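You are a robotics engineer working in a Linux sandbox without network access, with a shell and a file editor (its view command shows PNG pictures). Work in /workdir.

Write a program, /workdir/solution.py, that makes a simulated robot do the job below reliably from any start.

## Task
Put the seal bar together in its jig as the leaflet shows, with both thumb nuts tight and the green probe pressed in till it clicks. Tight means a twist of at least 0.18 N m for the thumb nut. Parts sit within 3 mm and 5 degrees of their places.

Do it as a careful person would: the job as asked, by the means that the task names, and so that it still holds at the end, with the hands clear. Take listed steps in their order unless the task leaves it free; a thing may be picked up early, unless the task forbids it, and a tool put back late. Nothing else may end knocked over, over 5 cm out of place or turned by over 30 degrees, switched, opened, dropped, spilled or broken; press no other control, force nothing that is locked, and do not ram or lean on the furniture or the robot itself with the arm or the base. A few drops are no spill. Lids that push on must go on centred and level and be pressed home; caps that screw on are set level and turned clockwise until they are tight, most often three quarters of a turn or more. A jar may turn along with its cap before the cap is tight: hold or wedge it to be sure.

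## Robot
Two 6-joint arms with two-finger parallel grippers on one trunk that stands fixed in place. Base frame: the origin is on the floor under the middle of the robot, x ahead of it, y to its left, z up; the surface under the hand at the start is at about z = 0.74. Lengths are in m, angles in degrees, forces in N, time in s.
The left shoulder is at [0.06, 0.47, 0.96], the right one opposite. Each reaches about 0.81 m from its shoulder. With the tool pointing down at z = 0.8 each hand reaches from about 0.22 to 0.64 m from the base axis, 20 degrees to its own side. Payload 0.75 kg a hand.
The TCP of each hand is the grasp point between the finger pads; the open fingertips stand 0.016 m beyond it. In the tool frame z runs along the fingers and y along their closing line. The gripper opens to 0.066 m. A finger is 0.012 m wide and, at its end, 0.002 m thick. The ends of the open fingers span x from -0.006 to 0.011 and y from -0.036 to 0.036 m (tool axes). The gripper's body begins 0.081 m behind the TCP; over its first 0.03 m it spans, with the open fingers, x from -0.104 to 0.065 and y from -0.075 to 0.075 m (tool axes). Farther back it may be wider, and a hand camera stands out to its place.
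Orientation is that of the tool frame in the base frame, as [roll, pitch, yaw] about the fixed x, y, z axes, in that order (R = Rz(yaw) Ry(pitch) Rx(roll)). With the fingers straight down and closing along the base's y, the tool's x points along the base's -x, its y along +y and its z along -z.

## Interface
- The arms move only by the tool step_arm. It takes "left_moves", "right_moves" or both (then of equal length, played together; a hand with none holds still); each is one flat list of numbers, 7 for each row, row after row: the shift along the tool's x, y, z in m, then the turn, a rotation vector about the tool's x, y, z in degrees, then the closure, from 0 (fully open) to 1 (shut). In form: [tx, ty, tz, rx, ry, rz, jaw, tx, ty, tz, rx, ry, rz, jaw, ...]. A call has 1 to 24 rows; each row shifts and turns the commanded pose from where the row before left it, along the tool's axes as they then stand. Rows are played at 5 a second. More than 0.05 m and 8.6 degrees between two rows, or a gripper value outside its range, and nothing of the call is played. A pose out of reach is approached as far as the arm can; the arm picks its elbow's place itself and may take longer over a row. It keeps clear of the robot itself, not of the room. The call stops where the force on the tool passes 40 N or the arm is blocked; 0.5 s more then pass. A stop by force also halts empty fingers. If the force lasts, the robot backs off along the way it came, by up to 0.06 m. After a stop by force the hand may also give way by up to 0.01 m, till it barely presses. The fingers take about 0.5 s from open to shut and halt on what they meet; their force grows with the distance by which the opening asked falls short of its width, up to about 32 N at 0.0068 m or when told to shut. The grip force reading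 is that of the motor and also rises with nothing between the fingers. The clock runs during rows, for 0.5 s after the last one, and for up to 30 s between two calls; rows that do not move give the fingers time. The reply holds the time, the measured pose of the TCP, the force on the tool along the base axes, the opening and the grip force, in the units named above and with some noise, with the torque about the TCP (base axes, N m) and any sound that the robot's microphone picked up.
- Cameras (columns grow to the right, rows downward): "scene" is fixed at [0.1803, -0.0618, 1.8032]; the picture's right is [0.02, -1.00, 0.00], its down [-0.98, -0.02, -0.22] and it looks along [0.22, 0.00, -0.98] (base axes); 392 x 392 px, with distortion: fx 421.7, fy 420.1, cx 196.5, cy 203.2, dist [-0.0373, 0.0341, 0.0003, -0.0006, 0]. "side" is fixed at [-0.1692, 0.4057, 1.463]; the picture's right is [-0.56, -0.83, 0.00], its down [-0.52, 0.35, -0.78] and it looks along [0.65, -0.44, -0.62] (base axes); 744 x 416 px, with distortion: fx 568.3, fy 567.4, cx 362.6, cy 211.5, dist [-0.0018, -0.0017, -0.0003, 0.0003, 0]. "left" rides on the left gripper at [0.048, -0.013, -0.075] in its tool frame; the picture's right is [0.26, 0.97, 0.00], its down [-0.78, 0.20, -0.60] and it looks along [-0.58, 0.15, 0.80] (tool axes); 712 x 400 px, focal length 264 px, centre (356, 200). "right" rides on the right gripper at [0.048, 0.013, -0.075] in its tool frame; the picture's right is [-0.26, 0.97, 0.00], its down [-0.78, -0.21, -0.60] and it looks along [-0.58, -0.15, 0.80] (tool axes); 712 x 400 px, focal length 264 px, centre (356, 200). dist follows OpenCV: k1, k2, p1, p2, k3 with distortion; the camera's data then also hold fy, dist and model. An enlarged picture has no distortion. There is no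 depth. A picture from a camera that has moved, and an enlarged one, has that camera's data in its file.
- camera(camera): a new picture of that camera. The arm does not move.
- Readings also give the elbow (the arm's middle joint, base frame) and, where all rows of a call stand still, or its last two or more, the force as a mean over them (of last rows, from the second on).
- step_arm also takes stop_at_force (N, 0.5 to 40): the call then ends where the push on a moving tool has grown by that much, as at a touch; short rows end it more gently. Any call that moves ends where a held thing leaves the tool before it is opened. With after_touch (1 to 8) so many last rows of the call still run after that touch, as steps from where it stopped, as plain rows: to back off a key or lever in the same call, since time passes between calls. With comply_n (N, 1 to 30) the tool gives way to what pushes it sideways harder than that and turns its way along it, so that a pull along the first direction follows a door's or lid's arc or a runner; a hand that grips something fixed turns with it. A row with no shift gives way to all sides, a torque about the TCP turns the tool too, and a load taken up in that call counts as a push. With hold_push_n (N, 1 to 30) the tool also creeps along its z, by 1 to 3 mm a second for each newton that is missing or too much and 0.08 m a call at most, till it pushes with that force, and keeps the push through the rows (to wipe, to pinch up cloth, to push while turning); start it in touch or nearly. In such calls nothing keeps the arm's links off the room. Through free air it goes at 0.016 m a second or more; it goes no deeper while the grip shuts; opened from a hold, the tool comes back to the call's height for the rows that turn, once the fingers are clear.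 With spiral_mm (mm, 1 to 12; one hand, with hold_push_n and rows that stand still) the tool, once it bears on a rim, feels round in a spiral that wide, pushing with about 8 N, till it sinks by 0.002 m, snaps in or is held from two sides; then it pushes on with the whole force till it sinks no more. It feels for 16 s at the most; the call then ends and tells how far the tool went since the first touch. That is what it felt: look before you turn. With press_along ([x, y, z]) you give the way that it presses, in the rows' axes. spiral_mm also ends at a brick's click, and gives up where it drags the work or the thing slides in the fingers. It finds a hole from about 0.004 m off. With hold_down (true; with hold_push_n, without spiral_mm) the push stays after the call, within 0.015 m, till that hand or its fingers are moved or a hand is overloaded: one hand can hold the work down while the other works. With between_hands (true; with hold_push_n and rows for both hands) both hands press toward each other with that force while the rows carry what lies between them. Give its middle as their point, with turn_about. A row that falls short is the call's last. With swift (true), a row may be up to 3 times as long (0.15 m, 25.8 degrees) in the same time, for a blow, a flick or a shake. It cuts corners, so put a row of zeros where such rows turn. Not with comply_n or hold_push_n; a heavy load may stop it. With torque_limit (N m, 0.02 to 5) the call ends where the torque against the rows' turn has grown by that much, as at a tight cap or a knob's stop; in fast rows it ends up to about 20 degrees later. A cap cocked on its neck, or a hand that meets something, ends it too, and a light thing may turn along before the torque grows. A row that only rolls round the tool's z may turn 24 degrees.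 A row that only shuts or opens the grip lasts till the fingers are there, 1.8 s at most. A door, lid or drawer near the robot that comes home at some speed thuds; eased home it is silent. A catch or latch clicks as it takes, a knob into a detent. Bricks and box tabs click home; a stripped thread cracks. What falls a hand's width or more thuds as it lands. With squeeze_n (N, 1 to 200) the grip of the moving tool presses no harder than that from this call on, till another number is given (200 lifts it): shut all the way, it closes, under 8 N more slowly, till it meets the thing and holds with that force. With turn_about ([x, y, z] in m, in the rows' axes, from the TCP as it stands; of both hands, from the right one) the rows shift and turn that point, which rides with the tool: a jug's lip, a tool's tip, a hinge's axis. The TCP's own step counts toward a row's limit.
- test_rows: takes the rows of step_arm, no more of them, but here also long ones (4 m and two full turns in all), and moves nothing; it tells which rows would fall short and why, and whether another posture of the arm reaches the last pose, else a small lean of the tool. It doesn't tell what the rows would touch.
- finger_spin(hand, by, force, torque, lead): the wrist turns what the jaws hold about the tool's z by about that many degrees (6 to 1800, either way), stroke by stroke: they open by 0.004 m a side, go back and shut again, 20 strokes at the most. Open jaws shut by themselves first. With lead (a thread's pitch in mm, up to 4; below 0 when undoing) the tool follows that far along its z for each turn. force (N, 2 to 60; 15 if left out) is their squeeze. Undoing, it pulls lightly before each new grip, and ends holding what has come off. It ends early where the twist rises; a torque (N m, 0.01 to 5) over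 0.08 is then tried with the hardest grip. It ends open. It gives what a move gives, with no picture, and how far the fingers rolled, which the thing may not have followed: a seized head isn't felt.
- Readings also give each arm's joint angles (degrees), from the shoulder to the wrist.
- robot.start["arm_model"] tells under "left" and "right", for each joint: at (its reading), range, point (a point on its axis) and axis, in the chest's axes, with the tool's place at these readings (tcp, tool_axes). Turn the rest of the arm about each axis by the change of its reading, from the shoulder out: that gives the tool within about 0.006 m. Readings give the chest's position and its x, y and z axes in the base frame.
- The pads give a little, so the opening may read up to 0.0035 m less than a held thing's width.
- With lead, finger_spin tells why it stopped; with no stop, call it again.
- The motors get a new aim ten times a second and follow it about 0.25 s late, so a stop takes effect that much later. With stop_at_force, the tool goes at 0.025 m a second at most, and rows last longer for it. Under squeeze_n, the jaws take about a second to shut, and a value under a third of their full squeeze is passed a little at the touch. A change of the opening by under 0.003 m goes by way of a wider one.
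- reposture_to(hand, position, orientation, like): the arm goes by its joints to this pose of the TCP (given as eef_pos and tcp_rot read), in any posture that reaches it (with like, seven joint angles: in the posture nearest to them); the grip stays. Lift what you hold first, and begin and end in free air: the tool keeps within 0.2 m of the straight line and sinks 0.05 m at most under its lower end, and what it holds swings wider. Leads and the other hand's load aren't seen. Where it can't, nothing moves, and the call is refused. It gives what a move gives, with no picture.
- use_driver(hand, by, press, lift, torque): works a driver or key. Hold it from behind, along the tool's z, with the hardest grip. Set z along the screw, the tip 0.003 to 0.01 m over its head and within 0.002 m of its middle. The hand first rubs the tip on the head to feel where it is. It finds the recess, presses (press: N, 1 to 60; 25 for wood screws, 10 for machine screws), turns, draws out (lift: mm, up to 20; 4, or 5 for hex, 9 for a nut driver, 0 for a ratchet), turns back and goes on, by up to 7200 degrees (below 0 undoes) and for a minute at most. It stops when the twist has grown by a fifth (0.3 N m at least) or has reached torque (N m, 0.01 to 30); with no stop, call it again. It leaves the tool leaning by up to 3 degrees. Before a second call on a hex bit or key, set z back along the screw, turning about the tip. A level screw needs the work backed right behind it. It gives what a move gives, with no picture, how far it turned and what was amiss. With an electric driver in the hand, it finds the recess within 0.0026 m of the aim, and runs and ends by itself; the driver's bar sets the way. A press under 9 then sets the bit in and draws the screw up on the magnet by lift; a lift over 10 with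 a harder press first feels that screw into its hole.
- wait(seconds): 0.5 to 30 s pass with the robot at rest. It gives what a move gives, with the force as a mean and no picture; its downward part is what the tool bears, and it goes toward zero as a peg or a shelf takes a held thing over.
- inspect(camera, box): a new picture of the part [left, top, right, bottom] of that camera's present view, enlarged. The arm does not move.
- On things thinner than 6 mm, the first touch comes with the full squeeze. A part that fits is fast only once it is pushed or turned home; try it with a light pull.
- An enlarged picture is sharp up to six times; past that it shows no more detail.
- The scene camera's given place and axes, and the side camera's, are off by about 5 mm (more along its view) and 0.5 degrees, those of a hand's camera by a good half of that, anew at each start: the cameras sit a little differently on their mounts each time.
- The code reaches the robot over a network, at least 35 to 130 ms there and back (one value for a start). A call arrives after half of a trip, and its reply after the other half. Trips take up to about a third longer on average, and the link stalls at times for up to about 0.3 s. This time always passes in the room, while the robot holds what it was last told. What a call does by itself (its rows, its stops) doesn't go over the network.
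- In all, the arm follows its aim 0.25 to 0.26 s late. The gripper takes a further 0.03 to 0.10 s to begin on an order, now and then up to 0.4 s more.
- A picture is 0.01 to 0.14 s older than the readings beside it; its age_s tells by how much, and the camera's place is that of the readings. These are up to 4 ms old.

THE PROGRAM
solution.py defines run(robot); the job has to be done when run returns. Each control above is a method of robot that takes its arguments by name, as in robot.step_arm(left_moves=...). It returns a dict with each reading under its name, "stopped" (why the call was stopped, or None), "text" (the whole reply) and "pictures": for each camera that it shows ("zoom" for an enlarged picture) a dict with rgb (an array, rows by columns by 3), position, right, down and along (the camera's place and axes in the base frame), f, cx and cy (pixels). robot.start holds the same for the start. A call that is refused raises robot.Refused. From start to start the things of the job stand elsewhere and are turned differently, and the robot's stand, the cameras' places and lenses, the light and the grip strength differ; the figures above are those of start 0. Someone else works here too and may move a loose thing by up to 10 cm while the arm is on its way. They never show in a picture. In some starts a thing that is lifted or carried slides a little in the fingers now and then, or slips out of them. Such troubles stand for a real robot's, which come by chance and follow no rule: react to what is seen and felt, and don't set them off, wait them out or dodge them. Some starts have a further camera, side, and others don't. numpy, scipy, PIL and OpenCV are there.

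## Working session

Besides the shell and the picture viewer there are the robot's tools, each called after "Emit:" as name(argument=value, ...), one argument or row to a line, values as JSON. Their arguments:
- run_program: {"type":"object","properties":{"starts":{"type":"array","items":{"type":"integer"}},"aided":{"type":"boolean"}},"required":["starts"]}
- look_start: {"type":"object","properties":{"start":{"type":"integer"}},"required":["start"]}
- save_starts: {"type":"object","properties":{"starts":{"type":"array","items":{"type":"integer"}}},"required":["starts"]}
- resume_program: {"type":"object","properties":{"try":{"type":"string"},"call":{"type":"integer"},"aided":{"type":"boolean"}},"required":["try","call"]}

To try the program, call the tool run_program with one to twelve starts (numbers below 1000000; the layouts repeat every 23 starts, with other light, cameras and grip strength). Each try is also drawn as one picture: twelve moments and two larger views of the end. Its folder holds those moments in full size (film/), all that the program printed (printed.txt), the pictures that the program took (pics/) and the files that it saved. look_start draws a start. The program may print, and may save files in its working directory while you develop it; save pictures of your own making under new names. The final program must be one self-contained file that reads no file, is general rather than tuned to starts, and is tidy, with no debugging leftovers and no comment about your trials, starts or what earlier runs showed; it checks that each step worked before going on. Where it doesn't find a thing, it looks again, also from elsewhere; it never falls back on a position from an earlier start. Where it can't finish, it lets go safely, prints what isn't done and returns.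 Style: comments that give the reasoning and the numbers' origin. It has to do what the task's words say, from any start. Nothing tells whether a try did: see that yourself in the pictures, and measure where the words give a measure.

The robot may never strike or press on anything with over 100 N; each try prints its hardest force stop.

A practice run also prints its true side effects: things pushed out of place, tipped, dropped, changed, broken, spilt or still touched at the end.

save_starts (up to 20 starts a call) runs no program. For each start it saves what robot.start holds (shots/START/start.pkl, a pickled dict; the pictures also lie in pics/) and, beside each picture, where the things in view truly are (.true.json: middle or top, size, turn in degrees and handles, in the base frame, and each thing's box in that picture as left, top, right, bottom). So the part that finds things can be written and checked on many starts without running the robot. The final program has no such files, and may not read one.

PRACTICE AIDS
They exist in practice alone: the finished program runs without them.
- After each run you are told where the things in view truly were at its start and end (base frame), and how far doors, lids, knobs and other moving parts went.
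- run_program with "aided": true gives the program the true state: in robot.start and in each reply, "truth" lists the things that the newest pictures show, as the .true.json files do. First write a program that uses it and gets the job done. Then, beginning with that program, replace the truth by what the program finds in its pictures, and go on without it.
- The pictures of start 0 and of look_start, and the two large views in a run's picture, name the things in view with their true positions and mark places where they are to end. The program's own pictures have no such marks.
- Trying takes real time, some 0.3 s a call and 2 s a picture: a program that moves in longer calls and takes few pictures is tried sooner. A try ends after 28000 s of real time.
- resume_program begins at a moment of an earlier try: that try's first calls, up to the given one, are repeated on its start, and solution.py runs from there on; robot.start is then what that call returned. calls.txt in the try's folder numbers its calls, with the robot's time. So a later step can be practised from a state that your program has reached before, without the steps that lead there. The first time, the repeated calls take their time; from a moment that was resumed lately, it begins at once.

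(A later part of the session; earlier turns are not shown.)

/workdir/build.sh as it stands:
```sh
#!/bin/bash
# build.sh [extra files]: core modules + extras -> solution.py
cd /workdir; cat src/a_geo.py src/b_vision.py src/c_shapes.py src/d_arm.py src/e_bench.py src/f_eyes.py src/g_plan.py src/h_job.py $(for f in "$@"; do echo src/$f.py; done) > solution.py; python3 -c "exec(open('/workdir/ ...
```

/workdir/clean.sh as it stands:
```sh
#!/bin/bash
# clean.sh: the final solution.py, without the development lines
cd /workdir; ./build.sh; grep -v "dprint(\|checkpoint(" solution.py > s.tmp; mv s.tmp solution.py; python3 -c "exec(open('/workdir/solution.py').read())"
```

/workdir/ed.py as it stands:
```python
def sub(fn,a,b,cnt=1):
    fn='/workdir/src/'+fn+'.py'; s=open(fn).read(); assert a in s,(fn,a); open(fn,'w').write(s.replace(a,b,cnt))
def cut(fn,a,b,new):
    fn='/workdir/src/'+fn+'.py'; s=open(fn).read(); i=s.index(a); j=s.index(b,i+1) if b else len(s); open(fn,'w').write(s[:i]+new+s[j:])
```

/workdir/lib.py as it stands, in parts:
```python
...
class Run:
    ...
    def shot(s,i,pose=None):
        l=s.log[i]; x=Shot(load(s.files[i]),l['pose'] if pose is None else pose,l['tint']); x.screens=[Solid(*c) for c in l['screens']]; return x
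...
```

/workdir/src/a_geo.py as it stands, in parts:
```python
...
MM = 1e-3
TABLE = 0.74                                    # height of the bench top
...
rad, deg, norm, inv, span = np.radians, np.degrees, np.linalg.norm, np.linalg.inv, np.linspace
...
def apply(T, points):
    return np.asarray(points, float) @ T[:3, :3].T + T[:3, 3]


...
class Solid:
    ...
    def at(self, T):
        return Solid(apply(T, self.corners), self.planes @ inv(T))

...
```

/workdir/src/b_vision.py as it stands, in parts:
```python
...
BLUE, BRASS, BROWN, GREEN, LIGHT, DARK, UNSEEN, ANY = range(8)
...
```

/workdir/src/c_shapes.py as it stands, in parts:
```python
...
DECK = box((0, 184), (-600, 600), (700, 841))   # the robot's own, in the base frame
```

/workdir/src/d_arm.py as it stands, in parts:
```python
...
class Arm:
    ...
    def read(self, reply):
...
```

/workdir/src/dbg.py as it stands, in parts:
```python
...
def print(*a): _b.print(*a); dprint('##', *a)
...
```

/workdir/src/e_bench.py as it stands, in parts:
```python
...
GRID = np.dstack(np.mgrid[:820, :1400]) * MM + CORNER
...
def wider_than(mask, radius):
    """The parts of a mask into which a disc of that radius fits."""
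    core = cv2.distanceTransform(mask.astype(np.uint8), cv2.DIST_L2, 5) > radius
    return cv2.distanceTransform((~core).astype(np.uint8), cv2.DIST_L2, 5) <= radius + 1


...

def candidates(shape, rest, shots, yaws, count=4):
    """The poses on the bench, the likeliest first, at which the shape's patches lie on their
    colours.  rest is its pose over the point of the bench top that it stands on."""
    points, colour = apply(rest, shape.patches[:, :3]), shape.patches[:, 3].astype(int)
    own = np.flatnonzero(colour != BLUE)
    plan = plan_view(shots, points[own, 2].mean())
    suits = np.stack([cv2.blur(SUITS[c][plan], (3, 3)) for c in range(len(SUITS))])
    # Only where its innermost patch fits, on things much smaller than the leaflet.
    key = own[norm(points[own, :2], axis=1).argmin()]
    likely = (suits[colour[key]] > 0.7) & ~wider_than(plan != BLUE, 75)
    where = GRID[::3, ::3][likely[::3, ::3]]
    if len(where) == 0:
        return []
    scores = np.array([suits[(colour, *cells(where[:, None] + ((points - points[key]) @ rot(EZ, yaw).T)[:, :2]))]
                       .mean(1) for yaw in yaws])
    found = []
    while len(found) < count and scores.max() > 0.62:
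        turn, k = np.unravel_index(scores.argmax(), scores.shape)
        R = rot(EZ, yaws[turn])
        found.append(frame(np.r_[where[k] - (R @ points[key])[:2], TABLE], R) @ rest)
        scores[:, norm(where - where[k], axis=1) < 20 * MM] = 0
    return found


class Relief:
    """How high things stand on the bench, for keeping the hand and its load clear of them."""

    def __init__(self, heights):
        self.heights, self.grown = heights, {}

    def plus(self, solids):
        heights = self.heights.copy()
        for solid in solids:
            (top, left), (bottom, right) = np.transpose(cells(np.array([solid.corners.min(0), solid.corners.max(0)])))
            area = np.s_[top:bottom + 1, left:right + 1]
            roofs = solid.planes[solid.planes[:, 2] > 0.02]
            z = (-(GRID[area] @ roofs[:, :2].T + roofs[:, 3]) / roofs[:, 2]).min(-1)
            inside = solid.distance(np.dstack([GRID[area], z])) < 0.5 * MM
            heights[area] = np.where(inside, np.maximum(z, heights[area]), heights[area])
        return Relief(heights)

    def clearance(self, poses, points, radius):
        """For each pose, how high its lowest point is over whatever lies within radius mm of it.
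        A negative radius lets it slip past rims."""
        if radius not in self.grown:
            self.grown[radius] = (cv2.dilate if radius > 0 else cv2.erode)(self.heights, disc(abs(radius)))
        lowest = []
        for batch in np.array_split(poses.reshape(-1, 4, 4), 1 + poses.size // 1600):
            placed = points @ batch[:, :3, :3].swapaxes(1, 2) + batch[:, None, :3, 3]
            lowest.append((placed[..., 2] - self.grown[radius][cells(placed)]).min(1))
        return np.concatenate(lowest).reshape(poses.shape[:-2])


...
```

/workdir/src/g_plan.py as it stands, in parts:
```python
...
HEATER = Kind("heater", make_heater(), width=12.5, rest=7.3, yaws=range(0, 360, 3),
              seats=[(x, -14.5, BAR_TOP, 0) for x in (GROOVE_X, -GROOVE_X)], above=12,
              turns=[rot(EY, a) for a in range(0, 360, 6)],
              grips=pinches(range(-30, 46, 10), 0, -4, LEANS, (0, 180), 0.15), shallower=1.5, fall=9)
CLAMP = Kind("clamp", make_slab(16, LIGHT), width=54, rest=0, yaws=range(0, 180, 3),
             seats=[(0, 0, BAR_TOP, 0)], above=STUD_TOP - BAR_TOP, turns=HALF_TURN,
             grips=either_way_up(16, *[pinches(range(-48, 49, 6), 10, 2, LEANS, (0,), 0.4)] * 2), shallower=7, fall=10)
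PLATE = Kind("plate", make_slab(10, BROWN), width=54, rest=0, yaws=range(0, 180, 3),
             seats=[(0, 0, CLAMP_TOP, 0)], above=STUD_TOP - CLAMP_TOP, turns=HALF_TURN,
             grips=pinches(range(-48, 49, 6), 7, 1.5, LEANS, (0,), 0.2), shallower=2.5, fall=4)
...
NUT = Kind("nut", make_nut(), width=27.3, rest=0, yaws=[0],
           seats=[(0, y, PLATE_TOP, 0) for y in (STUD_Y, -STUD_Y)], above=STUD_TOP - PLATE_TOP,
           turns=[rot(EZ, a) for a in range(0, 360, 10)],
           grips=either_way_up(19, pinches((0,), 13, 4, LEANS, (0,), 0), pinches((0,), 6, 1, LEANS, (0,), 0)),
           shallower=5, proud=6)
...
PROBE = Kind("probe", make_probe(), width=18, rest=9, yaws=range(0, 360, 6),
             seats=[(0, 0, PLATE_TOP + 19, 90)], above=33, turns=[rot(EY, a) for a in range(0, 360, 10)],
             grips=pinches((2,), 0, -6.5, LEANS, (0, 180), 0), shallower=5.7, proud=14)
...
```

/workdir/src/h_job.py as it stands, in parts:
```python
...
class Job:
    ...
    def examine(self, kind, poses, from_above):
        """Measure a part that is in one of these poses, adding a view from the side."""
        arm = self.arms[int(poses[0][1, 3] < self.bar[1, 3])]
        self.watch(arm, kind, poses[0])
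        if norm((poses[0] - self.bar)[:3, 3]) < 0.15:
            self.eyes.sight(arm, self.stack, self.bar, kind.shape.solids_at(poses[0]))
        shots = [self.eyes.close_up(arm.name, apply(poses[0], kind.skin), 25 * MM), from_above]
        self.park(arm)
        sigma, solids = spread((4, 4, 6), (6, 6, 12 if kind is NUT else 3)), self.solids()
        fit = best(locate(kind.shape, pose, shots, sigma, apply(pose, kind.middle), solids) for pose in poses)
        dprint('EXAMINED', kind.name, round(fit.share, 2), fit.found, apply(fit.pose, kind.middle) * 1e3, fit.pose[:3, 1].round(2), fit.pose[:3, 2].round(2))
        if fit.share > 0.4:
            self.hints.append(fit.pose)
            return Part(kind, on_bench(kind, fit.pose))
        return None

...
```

Emit:
resume_program(
  try="032_start98",
  call=241,
)

```text
start 98: the program ran to its end; ended at 900 s after 428 calls; force stops 0; side effects: none; picture: runs/035_start98/film.png
truly, at the start (base frame, m): cartridge heater middle [0.419, 0.34, 0.76], turned -90.0 degrees; cartridge heater middle [0.473, 0.34, 0.76], turned -90.0 degrees; heater clamp middle [0.26, 0.112, 0.748], turned 94.0 degrees; insulating plate middle [0.315, -0.107, 0.751], turned 74.0 degrees; thumb nut middle [0.53, 0.119, 0.749], turned 64.0 degrees; thumb nut middle [0.443, -0.162, 0.749], turned -35.0 degrees; temperature probe middle [0.395, -0.261, 0.749], turned 117.0 degrees; seal bar middle [0.425, 0.05, 0.778], turned -90.0 degrees; leaflet middle [0.706, 0.107, 0.873], turned -83.0 degrees
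truly, at the end (base frame, m): cartridge heater middle [0.442, 0.048, 0.768], turned -90.0 degrees; cartridge heater middle [0.41, 0.048, 0.768], turned -90.0 degrees; heater clamp middle [0.211, 0.074, 0.748], turned 96.0 degrees; insulating plate middle [0.315, -0.107, 0.751], turned 74.0 degrees; thumb nut middle [0.53, 0.119, 0.749], turned 64.0 degrees; thumb nut middle [0.443, -0.162, 0.749], turned -35.0 degrees; temperature probe middle [0.395, -0.261, 0.749], turned 117.0 degrees
While fitting: it is no longer where it was
While fitting: it is no longer where it was
While fitting: it is no longer where it was
While fitting: it is no longer where it was
While fitting: it is no longer where it was
While fitting: it is no longer where it was
While fitting: it is not in view
While fitting: it is not in view
```

```bash
cd /workdir; grep -n -E "^(SURVEY|MOVE|DRAG|##|SEATED|EXAMINED|CHECK)|dragged|fit CLAMP" runs/035_start98/dbg.txt | cut -c1-190 | head -60
```

```text
7:   fit CLAMP [('scene', 9)] 125 0.35 moved [-3.7 -2.8 -0. ] [ 0.  -0.  -0.1] sd [0.1 0.1 0.1 0.1 0.1 0.1]
8:   fit CLAMP [('scene', 10)] 89 0.25 moved [-1.2  2.5  0. ] [ 0. -0.  3.] sd [0.1 0.1 0.1 0.1 0.1 0.1]
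9:   fit CLAMP [('scene', 11)] 62 0.17 moved [ 2.4 -2.5 -0. ] [-0.  -0.  -0.1] sd [0.1 0.1 0.1 0.1 0.1 0.1]
10:   fit CLAMP [('scene', 12)] 124 0.35 moved [-1.4 -1.4 -0. ] [-0.  -0.   2.9] sd [0.1 0.1 0.1 0.1 0.1 0.1]
11:   fit CLAMP [('scene', 13)] 144 0.41 moved [-0.6 -2.2 -0. ] [ 0.  -0.  -0.1] sd [0.1 0.1 0.1 0.1 0.1 0.1]
12:   fit CLAMP [('scene', 14)] 89 0.25 moved [-0.4 -0.3 -0. ] [ 0. -0. -0.] sd [0.1 0.1 0.1 0.1 0.1 0.1]
13:   fit CLAMP [('scene', 15)] 61 0.17 moved [-1.2  1.8 -0. ] [-0.  -0.   2.9] sd [0.1 0.1 0.1 0.1 0.1 0.1]
14:   fit CLAMP [('scene', 16)] 145 0.41 moved [-1.3 -0.7  0. ] [ 0.  -0.   2.9] sd [0.1 0.1 0.1 0.1 0.1 0.1]
19:SURVEY [('plate', [-111.0, -171.0, 5.0]), ('nut', [18.0, -227.0, 0.0]), ('nut', [106.0, 55.0, 0.0]), ('probe', [-14.0, -317.0, 9.0])]
48:CHECKPOINT left5 68 clock 462.0
53:   fit CLAMP [('scene', 41)] 127 0.36 moved [-3.7 -2.8 -0. ] [ 0.  -0.  -0.1] sd [0.1 0.1 0.1 0.1 0.1 0.1]
54:   fit CLAMP [('scene', 42)] 93 0.26 moved [-1.2  2.5  0. ] [ 0. -0.  3.] sd [0.1 0.1 0.1 0.1 0.1 0.1]
55:   fit CLAMP [('scene', 43)] 61 0.17 moved [ 2.5 -2.5 -0. ] [-0.  -0.  -0.1] sd [0.1 0.1 0.1 0.1 0.1 0.1]
56:   fit CLAMP [('scene', 44)] 122 0.34 moved [-1.4 -1.4 -0. ] [-0.  -0.   2.9] sd [0.1 0.1 0.1 0.1 0.1 0.1]
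57:   fit CLAMP [('scene', 45)] 140 0.39 moved [ 2.4 -0.5 -0. ] [ 0.  -0.  -0.1] sd [0.1 0.1 0.1 0.1 0.1 0.1]
58:   fit CLAMP [('scene', 46)] 89 0.25 moved [-0.4 -0.3 -0. ] [ 0. -0. -0.] sd [0.1 0.1 0.1 0.1 0.1 0.1]
59:   fit CLAMP [('scene', 47)] 62 0.17 moved [-1.2  1.8  0. ] [-0. -0.  3.] sd [0.1 0.1 0.1 0.1 0.1 0.1]
60:   fit CLAMP [('scene', 48)] 148 0.42 moved [-1.3 -0.7 -0. ] [ 0.  -0.   2.9] sd [0.1 0.1 0.1 0.1 0.1 0.1]
65:   fit CLAMP [('scene', 53)] 89 0.45 moved [-2.4  5.3  0.7] [-13.9  -4.   -2.3] sd [0.3 0.8 1.4 0.2 0.4 0.1]
66:   fit CLAMP [('scene', 53)] 104 0.47 moved [-1.8  4.9  0.6] [-15.2  -4.1  -2.5] sd [0.3 0.8 1.4 0.1 0.4 0.1]
67:   fit CLAMP [('scene', 54)] 101 0.48 moved [-0.  -9.3 -0.6] [-13.   -5.   -0.2] sd [0.4 0.8 1.4 0.1 0.4 0.1]
68:   fit CLAMP [('scene', 54)] 96 0.41 moved [-0.7 -9.8 -0.5] [-9.5 -5.6 -0.1] sd [0.4 0.8 1.5 0.1 0.4 0.1]
69:   fit CLAMP [('left', 55), ('scene', 53)] 139 0.3 moved [  3.8  12.2 -17.3] [-1.3 -5.8 -0.7] sd [0.1 0.1 0.3 0.1 0.2 0.1]
70:   fit CLAMP [('left', 55), ('scene', 53)] 121 0.29 moved [-0.5  5.7 -2.5] [-12.8  -9.4  -3. ] sd [0.1 0.1 0.3 0.1 0.3 0.1]
71:   fit CLAMP [('left', 55), ('scene', 53)] 152 0.3 moved [ -0.   10.2 -10.3] [-13.4 -10.   -3.1] sd [0.1 0.2 0.4 0.1 0.3 0.1]
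72:EXAMINED clamp 0.3 152 [418.7001 327.3494 760.0235] [ 0.07  0.97 -0.23] [-0.17  0.24  0.96]
73:   fit CLAMP [('left', 56), ('scene', 54)] 115 0.44 moved [  4.7   2.2 -14.9] [-10.1  -1.7  -2.4] sd [0.1 0.1 0.4 0.1 0.3 0.1]
74:   fit CLAMP [('left', 56), ('scene', 54)] 107 0.23 moved [ -1.6 -13.    4.5] [-12.5  -4.9  -0.2] sd [0.1 0.1 0.2 0.1 0.4 0.1]
75:   fit CLAMP [('left', 56), ('scene', 54)] 109 0.23 moved [  4.3  -0.3 -17.9] [-8.4 -5.   0.1] sd [0.1 0.1 0.2 0.1 0.4 0.1]
76:EXAMINED clamp 0.44 115 [471.4415 339.7544 732.114 ] [-0.11 -0.92  0.38] [-0.1   0.39  0.91]
77:SURVEY [('plate', [-111.0, -171.0, 5.0]), ('nut', [18.0, -227.0, 0.0]), ('nut', [106.0, 55.0, 0.0]), ('probe', [-14.0, -317.0, 9.0]), ('clamp!', [46.0, 281.0, 34.0])]
78:   fit CLAMP [('left', 58)] 34 0.3 moved [-15.4  10.4  -1.8] [ 0.1  0.1 -0.1] sd [0.3 0.5 1.  0.7 0.7 0.4]
79:   fit CLAMP [('left', 58)] 38 0.29 moved [-0.2  8.4  0.8] [ 0.5 -0.1  0.2] sd [0.1 0.3 0.4 0.4 0.7 0.3]
80:   fit CLAMP [('left', 58)] 30 0.39 moved [-0.1 -4.7  0.2] [ 0. -0.  0.] sd [0.5 0.6 1.5 0.7 0.7 0.4]
81:## While fitting: it is no longer where it was
82:CHECKPOINT trouble 97 clock 499.9
87:   fit CLAMP [('scene', 63)] 122 0.34 moved [-3.7 -2.8 -0. ] [-0.  -0.  -0.1] sd [0.1 0.1 0.1 0.1 0.1 0.1]
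88:   fit CLAMP [('scene', 64)] 90 0.25 moved [-1.2  2.6  0. ] [ 0. -0.  3.] sd [0.1 0.1 0.1 0.1 0.1 0.1]
89:   fit CLAMP [('scene', 65)] 62 0.17 moved [ 2.5 -2.5 -0. ] [-0.  -0.  -0.1] sd [0.1 0.1 0.1 0.1 0.1 0.1]
90:   fit CLAMP [('scene', 66)] 123 0.35 moved [-1.4 -1.4 -0. ] [-0.  -0.   2.8] sd [0.1 0.1 0.1 0.1 0.1 0.1]
91:   fit CLAMP [('scene', 67)] 150 0.42 moved [-0.6 -2.2 -0. ] [ 0.  -0.  -0.1] sd [0.1 0.1 0.1 0.1 0.1 0.1]
92:   fit CLAMP [('scene', 68)] 87 0.25 moved [-0.4 -0.4 -0. ] [ 0. -0. -0.] sd [0.1 0.1 0.1 0.1 0.1 0.1]
93:   fit CLAMP [('scene', 69)] 59 0.17 moved [-1.2  1.8  0. ] [-0.  -0.   2.9] sd [0.1 0.1 0.1 0.1 0.1 0.1]
94:   fit CLAMP [('scene', 70)] 147 0.41 moved [-1.3 -0.7 -0. ] [ 0.  -0.   2.9] sd [0.1 0.1 0.1 0.1 0.1 0.1]
99:   fit CLAMP [('scene', 75)] 84 0.41 moved [-3.   5.   0.6] [-12.5  -2.3  -2.3] sd [0.3 0.8 1.4 0.2 0.5 0.1]
100:   fit CLAMP [('scene', 75)] 91 0.41 moved [-2.3  4.4  0.5] [-14.1  -2.6  -2.5] sd [0.3 0.8 1.5 0.2 0.5 0.1]
101:   fit CLAMP [('scene', 76)] 96 0.47 moved [-0.1 -3.4 -0.2] [-14.7  -5.3  -0.6] sd [0.4 0.8 1.4 0.1 0.3 0.1]
102:   fit CLAMP [('scene', 76)] 101 0.29 moved [-1.1 -0.4 -0.8] [-2.9 -2.9  1.3] sd [0.4 0.7 1.3 0.2 0.4 0.1]
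103:   fit CLAMP [('scene', 77)] 106 0.71 moved [ 0.1 -0.1 -0.1] [ 0.  -0.1  0.1] sd [0.4 0.9 1.5 0.5 0.3 0.2]
104:   fit CLAMP [('left', 78), ('scene', 77)] 127 0.48 moved [-0.2 -0.4  0.5] [-0.1 -0.1 -0. ] sd [0.1 0.1 0.3 0.1 0.3 0.1]
105:   fit CLAMP [('left', 78), ('scene', 77)] 126 0.47 moved [-0.  -0.5  0.3] [-0.2 -0.2  0. ] sd [0.1 0.1 0.3 0.1 0.2 0.1]
106:EXAMINED clamp 0.48 127 [471.3529 339.3115 732.5045] [-0.12 -0.92  0.38] [-0.1   0.4   0.91]
107:SURVEY [('plate', [-111.0, -171.0, 5.0]), ('nut', [18.0, -227.0, 0.0]), ('nut', [106.0, 55.0, 0.0]), ('probe', [-14.0, -317.0, 9.0]), ('clamp!', [46.0, 280.0, 34.0])]
108:   fit CLAMP [('left', 80)] 33 0.28 moved [-16.1   7.7  -1.2] [ 0.   0.  -0.5] sd [0.5 0.8 1.4 0.7 0.7 0.4]
109:   fit CLAMP [('left', 80)] 38 0.28 moved [ 0.  11.2  0.2] [ 0.6 -0.   0.3] sd [0.1 0.3 0.4 0.4 0.6 0.3]
110:   fit CLAMP [('left', 80)] 33 0.42 moved [-0.1 -4.9  0.3] [ 0. -0. -0.] sd [0.5 0.6 1.5 0.7 0.7 0.4]
111:## While fitting: it is no longer where it was
112:CHECKPOINT trouble 128 clock 540.2
117:   fit CLAMP [('scene', 85)] 123 0.35 moved [-3.7 -2.8 -0. ] [ 0.  -0.  -0.1] sd [0.1 0.1 0.1 0.1 0.1 0.1]
118:   fit CLAMP [('scene', 86)] 96 0.27 moved [-1.2  2.5  0. ] [ 0.  -0.   2.9] sd [0.1 0.1 0.1 0.1 0.1 0.1]
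```

```bash
cd /workdir && grep -h EXAMINED runs/0[23]*/dbg.txt | awk '{print $2,$3,$4,$5,$6,$7,$8}' | sort | awk '{printf "%s; ", $0} END{print ""}' | cut -c1-3000; sed -n 176,215p src/b_vision.py; grep -n "^SUITS" -B6 -A8 src/b_vision.py
```

```text
clamp 0.26 107 [467.4265 341.1525 745.6714] [-0.08; clamp 0.26 132 [422.1077 330.4049 753.8746] [; clamp 0.3 152 [418.7001 327.3494 760.0235] [; clamp 0.31 109 [468.4505 332.8587 742.398 ]; clamp 0.32 139 [423.1514 334.6704 746.0599] [; clamp 0.33 80 [471.6382 338.4564 731.3011] [-0.12; clamp 0.34 88 [471.6639 338.828 731.2221] [-0.12; clamp 0.34 97 [471.4168 339.7023 732.0831] [-0.11; clamp 0.39 101 [471.8155 338.5342 730.8049] [-0.12; clamp 0.39 104 [471.6941 338.431 731.1892] [-0.12; clamp 0.41 99 [471.3789 339.8957 731.812 ]; clamp 0.41 99 [471.4916 339.4261 731.8521] [-0.12; clamp 0.42 106 [471.5356 339.5856 731.6846] [-0.12; clamp 0.43 109 [471.5604 339.1084 731.8148] [-0.12; clamp 0.44 115 [471.4415 339.7544 732.114 ]; clamp 0.48 127 [471.3529 339.3115 732.5045] [-0.12; clamp 0.66 441 [306.9595 100.4818 748.8322] [-0.29; clamp 0.74 407 [255.7618 100.5315 748.6503] [-0.06; clamp 0.77 438 [432.5358 -48.8038 820.2159] [; clamp 0.77 478 [428.3533 20.3576 748.6531] [0.02; clamp 0.77 545 [400.3817 233.4326 747.9187] [; clamp 0.78 429 [255.8194 100.6232 748.4767] [-0.06; clamp 0.78 466 [456.2477 32.5821 760.4496] [-0.01; clamp 0.83 457 [255.7443 100.5667 748.5073] [-0.06; clamp 0.84 463 [255.7376 100.5122 748.8704] [-0.06; clamp 0.86 470 [255.6474 100.6572 748.5208] [-0.06; clamp 0.86 510 [520.5483 -33.5341 782.2904] [-0.; clamp 0.88 480 [255.6938 100.5748 748.9669] [-0.06; clamp 0.89 529 [520.2299 -33.4674 782.325 ]; clamp 0.91 535 [520.1461 -34.2781 781.9978] [-0.01; clamp 0.94 575 [413.8114 1.2784 752.2766] [-0.01; clamp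 0.94 576 [413.7682 1.2707 752.3446] [; clamp 0.94 576 [413.787 1.1624 752.2129] [-0.01; heater 0.54 228 [634.8726 242.8541 762.3532] [-0.01; heater 0.57 217 [629.0577 285.9178 765.9176] [-0.01; heater 0.59 241 [460.1159 226.3754 750.9174] [-0.5; heater 0.62 256 [458.9186 228.5038 750.0968] [-0.5; heater 0.68 251 [391.8357 51.2861 748.1201] [-0.19; heater 0.73 269 [401.295 -13.3785 749.2622] [; nut 0.7 182 [365.1882 -63.8522 749.4576] [; nut 0.73 191 [400.8916 21.7226 751.3148] [0.; nut 0.78 215 [ 663.8158 -100.8156 749.4391]; nut 0.82 225 [ 664.0423 -100.946 749.2828]; plate 0.84 553 [ 450.7581 -168.6372 753.8899]; plate 0.86 466 [ 380.2429 -223.9776 755.8573]; plate 0.86 509 [525.7892 -36.0553 795.7638] [; plate 0.9 530 [431.2227 48.0599 744.8453] [-0.02; plate 0.99 400 [431.2685 -9.9793 744.8404] [-0.; plate 0.99 528 [ 399.2232 -194.6223 745.8881]; probe 0.53 226 [ 552.3995 -286.7738 751.9929]; probe 0.54 236 [ 676.507 -208.8383 747.2448]; probe 0.64 189 [572.8238 19.9773 808.8054] [-0.13; probe 0.65 307 [372.3765 -29.4255 749.4206] [-0.02; probe 0.69 332 [526.9785 -84.6421 749.3953] [-0.; probe 0.7 337 [527.0586 -84.521 749.3056] [-0.; probe 0.73 350 [527.0517 -84.8168 749.2346] [-0.; probe 0.77 228 [580.7622 12.896 809.107 ]; probe 0.83 342 [579.7674 -23.7907 748.9717] [-0.71; probe 0.84 345 [579.7282 -23.9085 748.5255] [-0.71; probe 0.85 351 [579.7836 -23.8441 748.7371] [-0.71; 
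    """A view with its picture."""

    def __init__(self, picture, pose, tint, screens=()):
        super().__init__(picture, pose, screens)
        self.rgb = picture["rgb"].astype(np.float32)
        # Against the bench's blue, grey things are 0.5 redder, brass and the plate 1.3;
        # brass is 0.25 greener than the plate, and the probe 0.5.
        light, red, green = np.moveaxis(tints(self.rgb) - tint, 2, 0)
        self.colours = np.where(light > -0.1, LIGHT, DARK).astype(np.uint8)
        self.colours[(red < 0.22) & (light > -0.7)] = BLUE
        self.colours[red > 0.85] = BROWN
        self.colours[(red > 0.8) & (green > 0.11)] = BRASS
        self.colours[(red < 0.7) & (green > 0.28)] = GREEN

    def plan(self, points):
        """The colour behind each of many points, with the robot blanked out."""
        v, u = np.mgrid[2:self.size[1]:4, 2:self.size[0]:4]
        rays = np.c_[(np.c_[u.ravel(), v.ravel()] - self.centre) / self.f, np.ones(u.size)]
        hidden = np.zeros(u.size, np.uint8)
        for solid in self.screens:
            hidden |= solid.hides(np.zeros(3), 2 * rays, MM)
        hidden = cv2.resize(cv2.dilate(hidden.reshape(u.shape), None), self.colours.shape[::-1])
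        uv, depth = self.pixels(points)
        uv[depth < 0.02] = -1
        return cv2.remap(np.where(hidden, UNSEEN, self.colours).astype(np.uint8), uv.astype(np.float32), None,
                         cv2.INTER_NEAREST, borderValue=UNSEEN)

    def news(self, earlier):
        """This shot with all that already showed in an earlier one painted over in the bench's
        blue.  The grain is about one grey level, and soft shadows are up to twenty."""
        shot = copy(self)
        shot.colours = np.where(abs(cv2.GaussianBlur(self.rgb - earlier, (0, 0), 1)).max(2) > 22, self.colours, BLUE)
        return shot

    def colour_at(self, uv):
        u, v = np.moveaxis(np.clip(np.rint(uv), 0, self.size - 1).astype(int), -1, 0)
        return self.colours[v, u]

    @cached_property
    def evidence(self):
1-
2-# ---------------------------------------------------------------- seeing
3-
4-BLUE, BRASS, BROWN, GREEN, LIGHT, DARK, UNSEEN, ANY = range(8)
5-# How well a pixel's colour (column) suits the one expected (row).  Steel takes any colour
6-# but the bench's, and a dark pixel may be a shadow or the robot.
7:SUITS = np.eye(8, dtype=np.float32)
8:SUITS[:, UNSEEN], SUITS[:DARK, DARK], SUITS[ANY, BRASS:UNSEEN] = 0.6, 0.3, 1
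9-
10-
11-class Shape:
12-    """What a rigid thing looks like: edges to measure it by, patches of colour to find
13-    it by, and convex bodies that hide things and must not be hit.  Built in mm."""
14-
15-    def __init__(self):
16-        # An edge point: place, tangent, direction into its face, that face's normal, colour.
```

```bash
cd /workdir && python3 - <<'E'
from ed import *
sub('e_bench','''    # Only where its innermost patch fits, on things much smaller than the leaflet.
    key = own[norm(points[own, :2], axis=1).argmin()]
    likely = (suits[colour[key]] > 0.7) & ~wider_than(plan != BLUE, 75)
''','''    # Only where its innermost patch fits, on things much smaller than the leaflet.  The deck is
    # left out of that measure, for a part may lie against it.
    key = own[norm(points[own, :2], axis=1).argmin()]
    ahead = GRID[..., 0] > DECK.corners[:, 0].max() + 6 * MM
    likely = (suits[colour[key]] > 0.7) & ahead & ~wider_than((plan != BLUE) & ahead, 75)
''')
sub('h_job','''        if fit.share > 0.4:
            self.hints.append(fit.pose)''','''        # Two views tell the height to 3 mm, so what fits only well below the bench top is something else.
        if fit.share > 0.4 and apply(fit.pose, kind.skin)[:, 2].min() > TABLE - 10 * MM:
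            self.hints.append(fit.pose)''')
E
cat > q7.py <<'E'
# candidates before and after, on each run's first survey
from lib import *
import sys
g=dict(globals()); src=open('bak/src_032/e_bench.py').read(); exec(src[src.index('def candidates'):src.index('class Relief')],g); old=g['candidates']
for d in sys.argv[1:]:
    r=Run(d); n=[i for i,l in enumerate(r.log) if l['camera']=='scene'][5:9]
    a=[r.shot(i) for i in n]; b=[r.shot(i) for i in n]
    for s in a: s.screens=[x for x in s.screens if len(x.corners)!=8 or np.ptp(x.corners,axis=0).max()<1]
    for s in b: s.screens=s.screens+[DECK.at(inv(s.pose))]
    out=[]
    for kind,c in ((HEATER,2),(CLAMP,1),(PLATE,1),(NUT,2),(PROBE,1)):
        x=old(kind.shape,kind.rest,a,kind.yaws,c+7); y=candidates(kind.shape,kind.rest,b,kind.yaws,c+7)
        diff=[i for i in range(max(len(x),len(y))) if i>=len(x) or i>=len(y) or abs(x[i]-y[i]).max()>4e-3]
        if diff: out.append((kind.name,diff[0],y[diff[0]][:2,3].round(3).tolist() if diff[0]<len(y) else None))
    print(d,out,flush=True)
E
timeout 550 python3 q7.py 035_start98 033_start98 033_start9 033_start20 $(cd runs; ls -d 031_* 029_*)
```

```text
035_start98 [('heater', 1, [0.22, 0.06]), ('clamp', 0, [0.214, 0.064])]
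033_start98 []
033_start9 []
033_start20 [('nut', 4, [0.474, 0.085])]
029_start20 [('nut', 2, [0.216, 0.331])]
029_start21 [('clamp', 6, [0.248, 0.471]), ('nut', 2, [0.216, -0.545])]
029_start22 []
029_start48 [('nut', 2, [0.516, 0.31])]
029_start49 [('plate', 5, [0.277, -0.197]), ('nut', 3, [0.462, 0.073])]
029_start50 [('nut', 2, [0.216, 0.325])]
029_start52 []
029_start55 []
029_start58 [('clamp', 4, [0.254, 0.516])]
029_start61 []
031_start47 []
031_start51 [('nut', 8, [0.285, -0.464])]
031_start54 [('nut', 6, [0.525, -0.329])]
031_start56 []
031_start57 [('nut', 5, [0.213, -0.335])]
031_start65 []
031_start68 []
031_start78 []
```

```bash
cd /workdir && ./build.sh x10 dbg
```

```text
(no output)
```

Emit:
resume_program(
  try="032_start98",
  call=241,
)

```text
start 98: the program ran to its end; ended at 628 s after 192 calls; force stops 0; side effects: none; picture: runs/036_start98/film.png
truly, at the start (base frame, m): cartridge heater middle [0.419, 0.34, 0.76], turned -90.0 degrees; cartridge heater middle [0.473, 0.34, 0.76], turned -90.0 degrees; heater clamp middle [0.26, 0.112, 0.748], turned 94.0 degrees; insulating plate middle [0.315, -0.107, 0.751], turned 74.0 degrees; thumb nut middle [0.53, 0.119, 0.749], turned 64.0 degrees; thumb nut middle [0.443, -0.162, 0.749], turned -35.0 degrees; temperature probe middle [0.395, -0.261, 0.749], turned 117.0 degrees; seal bar middle [0.425, 0.05, 0.778], turned -90.0 degrees; leaflet middle [0.706, 0.107, 0.873], turned -83.0 degrees
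truly, at the end (base frame, m): cartridge heater middle [0.442, 0.048, 0.768], turned -90.0 degrees; cartridge heater middle [0.41, 0.048, 0.768], turned -90.0 degrees; heater clamp middle [0.426, 0.063, 0.776], turned -90.0 degrees; insulating plate middle [0.315, -0.107, 0.751], turned 74.0 degrees; thumb nut middle [0.53, 0.119, 0.749], turned 64.0 degrees; thumb nut middle [0.443, -0.162, 0.749], turned -35.0 degrees; temperature probe middle [0.395, -0.261, 0.749], turned 117.0 degrees
solution.py:359: RuntimeWarning: overflow encountered in power
  layers.append(1 / (1 + cv2.distanceTransform(elsewhere.astype(np.uint8), cv2.DIST_L2, 3) ** 1.5 / 6))
While fitting: no hand could take it where it lay
```

```bash
cd /workdir; sed -n 214,232p src/b_vision.py; grep -E "^(SURVEY|MOVE|DRAG|##|SEATED|EXAMINED)|dragged" runs/036_start98/dbg.txt | cut -c1-170
```

```text
    @cached_property
    def evidence(self):
        """Pictures of how well each pixel suits each colour, and then of how near it is to an
        edge whose normal has each of 12 directions.  Beyond the border all is undecided."""
        smooth = cv2.GaussianBlur(self.rgb, (0, 0), 1.2)
        du, dv = (cv2.Sobel(smooth, -1, *order, scale=0.25) for order in ((1, 0), (0, 1)))
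        doubled = ((du + 1j * dv) ** 2).sum(2)
        slope = 10 * np.sqrt(doubled)
        edges = cv2.Canny(slope.real.astype(np.int16), slope.imag.astype(np.int16), 60, 110, L2gradient=True) > 0
        angle = np.angle(slope, deg=True)
        layers = [cv2.GaussianBlur(row[self.colours], (0, 0), 2) for row in SUITS]
        for direction in range(0, 180, 15):
            elsewhere = ~(edges & (abs(wrap(angle - direction, 180)) < 20))
            layers.append(1 / (1 + cv2.distanceTransform(elsewhere.astype(np.uint8), cv2.DIST_L2, 3) ** 1.5 / 6))
        return np.pad(np.array(layers)[:, 1:-1, 1:-1], ((0, 0), (1, 1), (1, 1)), constant_values=0.4)

    def edge_offsets(self, uv, normal, colour, reach):
        """How far along normal (which points into the face) the best edge lies from each
        pixel, and whether there is one with the face's colour on its inner side."""
SURVEY [('clamp', [-215.0, 10.0, -0.0]), ('plate', [-111.0, -171.0, 5.0]), ('nut', [18.0, -227.0, 0.0]), ('nut', [106.0, 55.0, 0.0]), ('probe', [-14.0, -317.0, 9.0])]
SURVEY [('clamp', [-215.0, 10.0, -0.0]), ('plate', [-111.0, -171.0, 5.0]), ('nut', [18.0, -227.0, 0.0]), ('nut', [106.0, 55.0, 0.0]), ('probe', [-14.0, -317.0, 9.0])]
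DRAG left [44.1353 -8.7791 -0.    ] [0.2112 0.0647 0.7731] [-0.208  -0.0028 -0.9781] 8.9
   dragged [0.2537 0.0562 0.7731] 1.8
## While fitting: no hand could take it where it lay
SURVEY [('plate', [-111.0, -171.0, 5.0]), ('nut', [18.0, -227.0, 0.0]), ('nut', [106.0, 55.0, 0.0]), ('probe', [-14.0, -317.0, 9.0]), ('clamp', [-174.0, 0.0, -0.0])]
MOVE clamp left 27 direct [-66.  38.  94.   3.  48.  24.] [-0.     -0.      0.0241  1.    ]
SEATED clamp [ 0.5 -0.5 -0.5 -0.2 -0.5  0.1] 0.89
```

```bash
cd /workdir && python3 - <<'E'
from ed import *
sub('b_vision','''            layers.append(1 / (1 + cv2.distanceTransform(elsewhere.astype(np.uint8), cv2.DIST_L2, 3) ** 1.5 / 6))
''','''            distance = np.minimum(cv2.distanceTransform(elsewhere.astype(np.uint8), cv2.DIST_L2, 3), 1000)
            layers.append(1 / (1 + distance ** 1.5 / 6))
''')
E
./clean.sh && awk 'length>120' solution.py | head -3; diff bak/solution_032.py solution.py; cp -r src bak/src_037; cp solution.py bak/solution_037.py
```

```text
359c359,360
<             layers.append(1 / (1 + cv2.distanceTransform(elsewhere.astype(np.uint8), cv2.DIST_L2, 3) ** 1.5 / 6))
---
>             distance = np.minimum(cv2.distanceTransform(elsewhere.astype(np.uint8), cv2.DIST_L2, 3), 1000)
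>             layers.append(1 / (1 + distance ** 1.5 / 6))
976c977,978
<     # Only where its innermost patch fits, on things much smaller than the leaflet.
---
>     # Only where its innermost patch fits, on things much smaller than the leaflet.  The deck is
>     # left out of that measure, for a part may lie against it.
978c980,981
<     likely = (suits[colour[key]] > 0.7) & ~wider_than(plan != BLUE, 75)
---
>     ahead = GRID[..., 0] > DECK.corners[:, 0].max() + 6 * MM
>     likely = (suits[colour[key]] > 0.7) & ahead & ~wider_than((plan != BLUE) & ahead, 75)
1066c1069
<         screens = [s for arm in self.arms.values() for s in arm.solids(whole=arm.name != camera)]
---
>         screens = [DECK] + [s for arm in self.arms.values() for s in arm.solids(whole=arm.name != camera)]
1148c1151
<         other = [s for a in self.arms.values() if a is not arm for s in a.solids()]
---
>         other = [DECK] + [s for a in self.arms.values() if a is not arm for s in a.solids()]
1381,1382c1384,1386
< def plan_press(arms, point, ground):
<     """The arm and the most upright pose that put the lower corner of the shut fingertips on a point."""
---
> def plan_press(arms, point, ground, way):
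>     """The arm and the most upright pose that put the lower corner of the shut fingertips on a point
>     and let them go on by way; or None."""
1385a1390,1391
>     hand = np.vstack([BODY] + [point for point in skin(fingers(0), 5) if point[2] < -4 * MM])
>     clear = np.min([ground.clearance(shifted(tools, t * way), hand, 5) for t in (0, 0.5, 1)], axis=0) > 3 * MM
1386a1393,1394
>     # To press hard, the soft arm must aim some 40 mm below what it touches; dragging takes less.
>     ends = [along + up * EZ for along in (0, way) for up in (-0.005 if way.any() else -0.04, 0.03)]
1389,1394c1397,1415
<         # To press hard, the soft arm must aim some 40 mm below what it touches.
<         room = np.minimum(*(arm.room(arm.joints_for(shifted(tools, up * EZ))) for up in (-0.04, 0.03)))
<         presses += [(mark, arm, tool) for mark, tool in zip((marks + np.minimum(room, 10))[room > 0], tools[room > 0])]
<     if not presses:
<         raise Trouble("no hand can press it")
<     return max(presses, key=lambda press: press[0])[1:]
---
>         room = np.min([arm.room(arm.joints_for(shifted(tools, end))) for end in ends], axis=0)
>         fit = clear & (room > 0)
>         presses += [(mark, (arm, tool)) for mark, tool in zip((marks + np.minimum(room, 10))[fit], tools[fit])]
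>     return max(presses, key=lambda press: press[0])[1] if presses else None
> 
> 
> def plan_drag(arms, kind, pose, ground, bar):
>     """The point on top of a part, and a shift over the free bench after which a hand can take it even
>     if it has lagged by a third.  Short shifts toward the room in front of the bar are tried first."""
>     with_part = ground.plus(kind.shape.solids_at(pose))
>     top = np.r_[pose[:2, 3], with_part.heights[cells(pose[:3, 3])]]
>     inward = unit((bar[:3, 3] - 0.12 * EX - top) * [1, 1, 0])
>     ways = [length * MM * way for length in (45, 75) for way in ring(EZ, 16)]
>     for way in sorted(ways, key=lambda way: norm(way) / 0.05 - unit(way) @ inward):
>         poses = shifted(pose, np.outer(span(1 / 3, 1, 7), way))
>         if ground.clearance(poses, kind.skin, -2).min() > -2 * MM and plan_press(arms, top, with_part, way):
>             if all(can_take(arms, kind, there, ground) for there in poses[[3, 6]]):
>                 return top, way
>     raise Trouble("no hand can take it")
1556c1577,1578
<         if fit.share > 0.4:
---
>         # Two views tell the height to 3 mm, so what fits only well below the bench top is something else.
>         if fit.share > 0.4 and apply(fit.pose, kind.skin)[:, 2].min() > TABLE - 10 * MM:
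1624,1626c1646
<         if not any(move for move, _ in plans):
<             raise Trouble("no hand can take it")
<         return max((plan for plan in plans if plan[0]), key=lambda plan: plan[0].mark)
---
>         return max((plan for plan in plans if plan[0]), key=lambda plan: plan[0].mark, default=(None, parts[0]))
1631a1652,1654
>             if move is None:
>                 self.drag(part)
>                 raise Trouble("no hand could take it where it lay")
1955,1956c1978,1979
<     def touch(self, point):
<         """Set shut fingertips on a point on top of the standing part."""
---
>     def touch(self, point, way=0 * EX):
>         """Set shut fingertips on a point on top of a part, with room to go on by way."""
1958c1981,1984
<         arm, tool = plan_press(self.arms, point, ground)
---
>         plan = plan_press(self.arms, point, ground, way)
>         if plan is None:
>             raise Trouble("no hand can press it")
>         arm, tool = plan
1965a1992,2000
> 
>     def drag(self, part):
>         """Slide a part that no hand can pinch, such as a slab against the deck, under a fingertip."""
>         top, way = plan_drag(self.arms, part.kind, part.pose, self.ground(part), self.bar)
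>         arm, _ = self.touch(top, way)
>         # The pad grips better than the bench does, once it bears twice the heaviest part's weight.
>         arm.move(shifted(arm.pose, way), 3, free=False, bear=8)
>         self.hints.append(shifted(part.pose, way))
>         arm.move(shifted(arm.pose, 30 * MM * EZ), 5)
```

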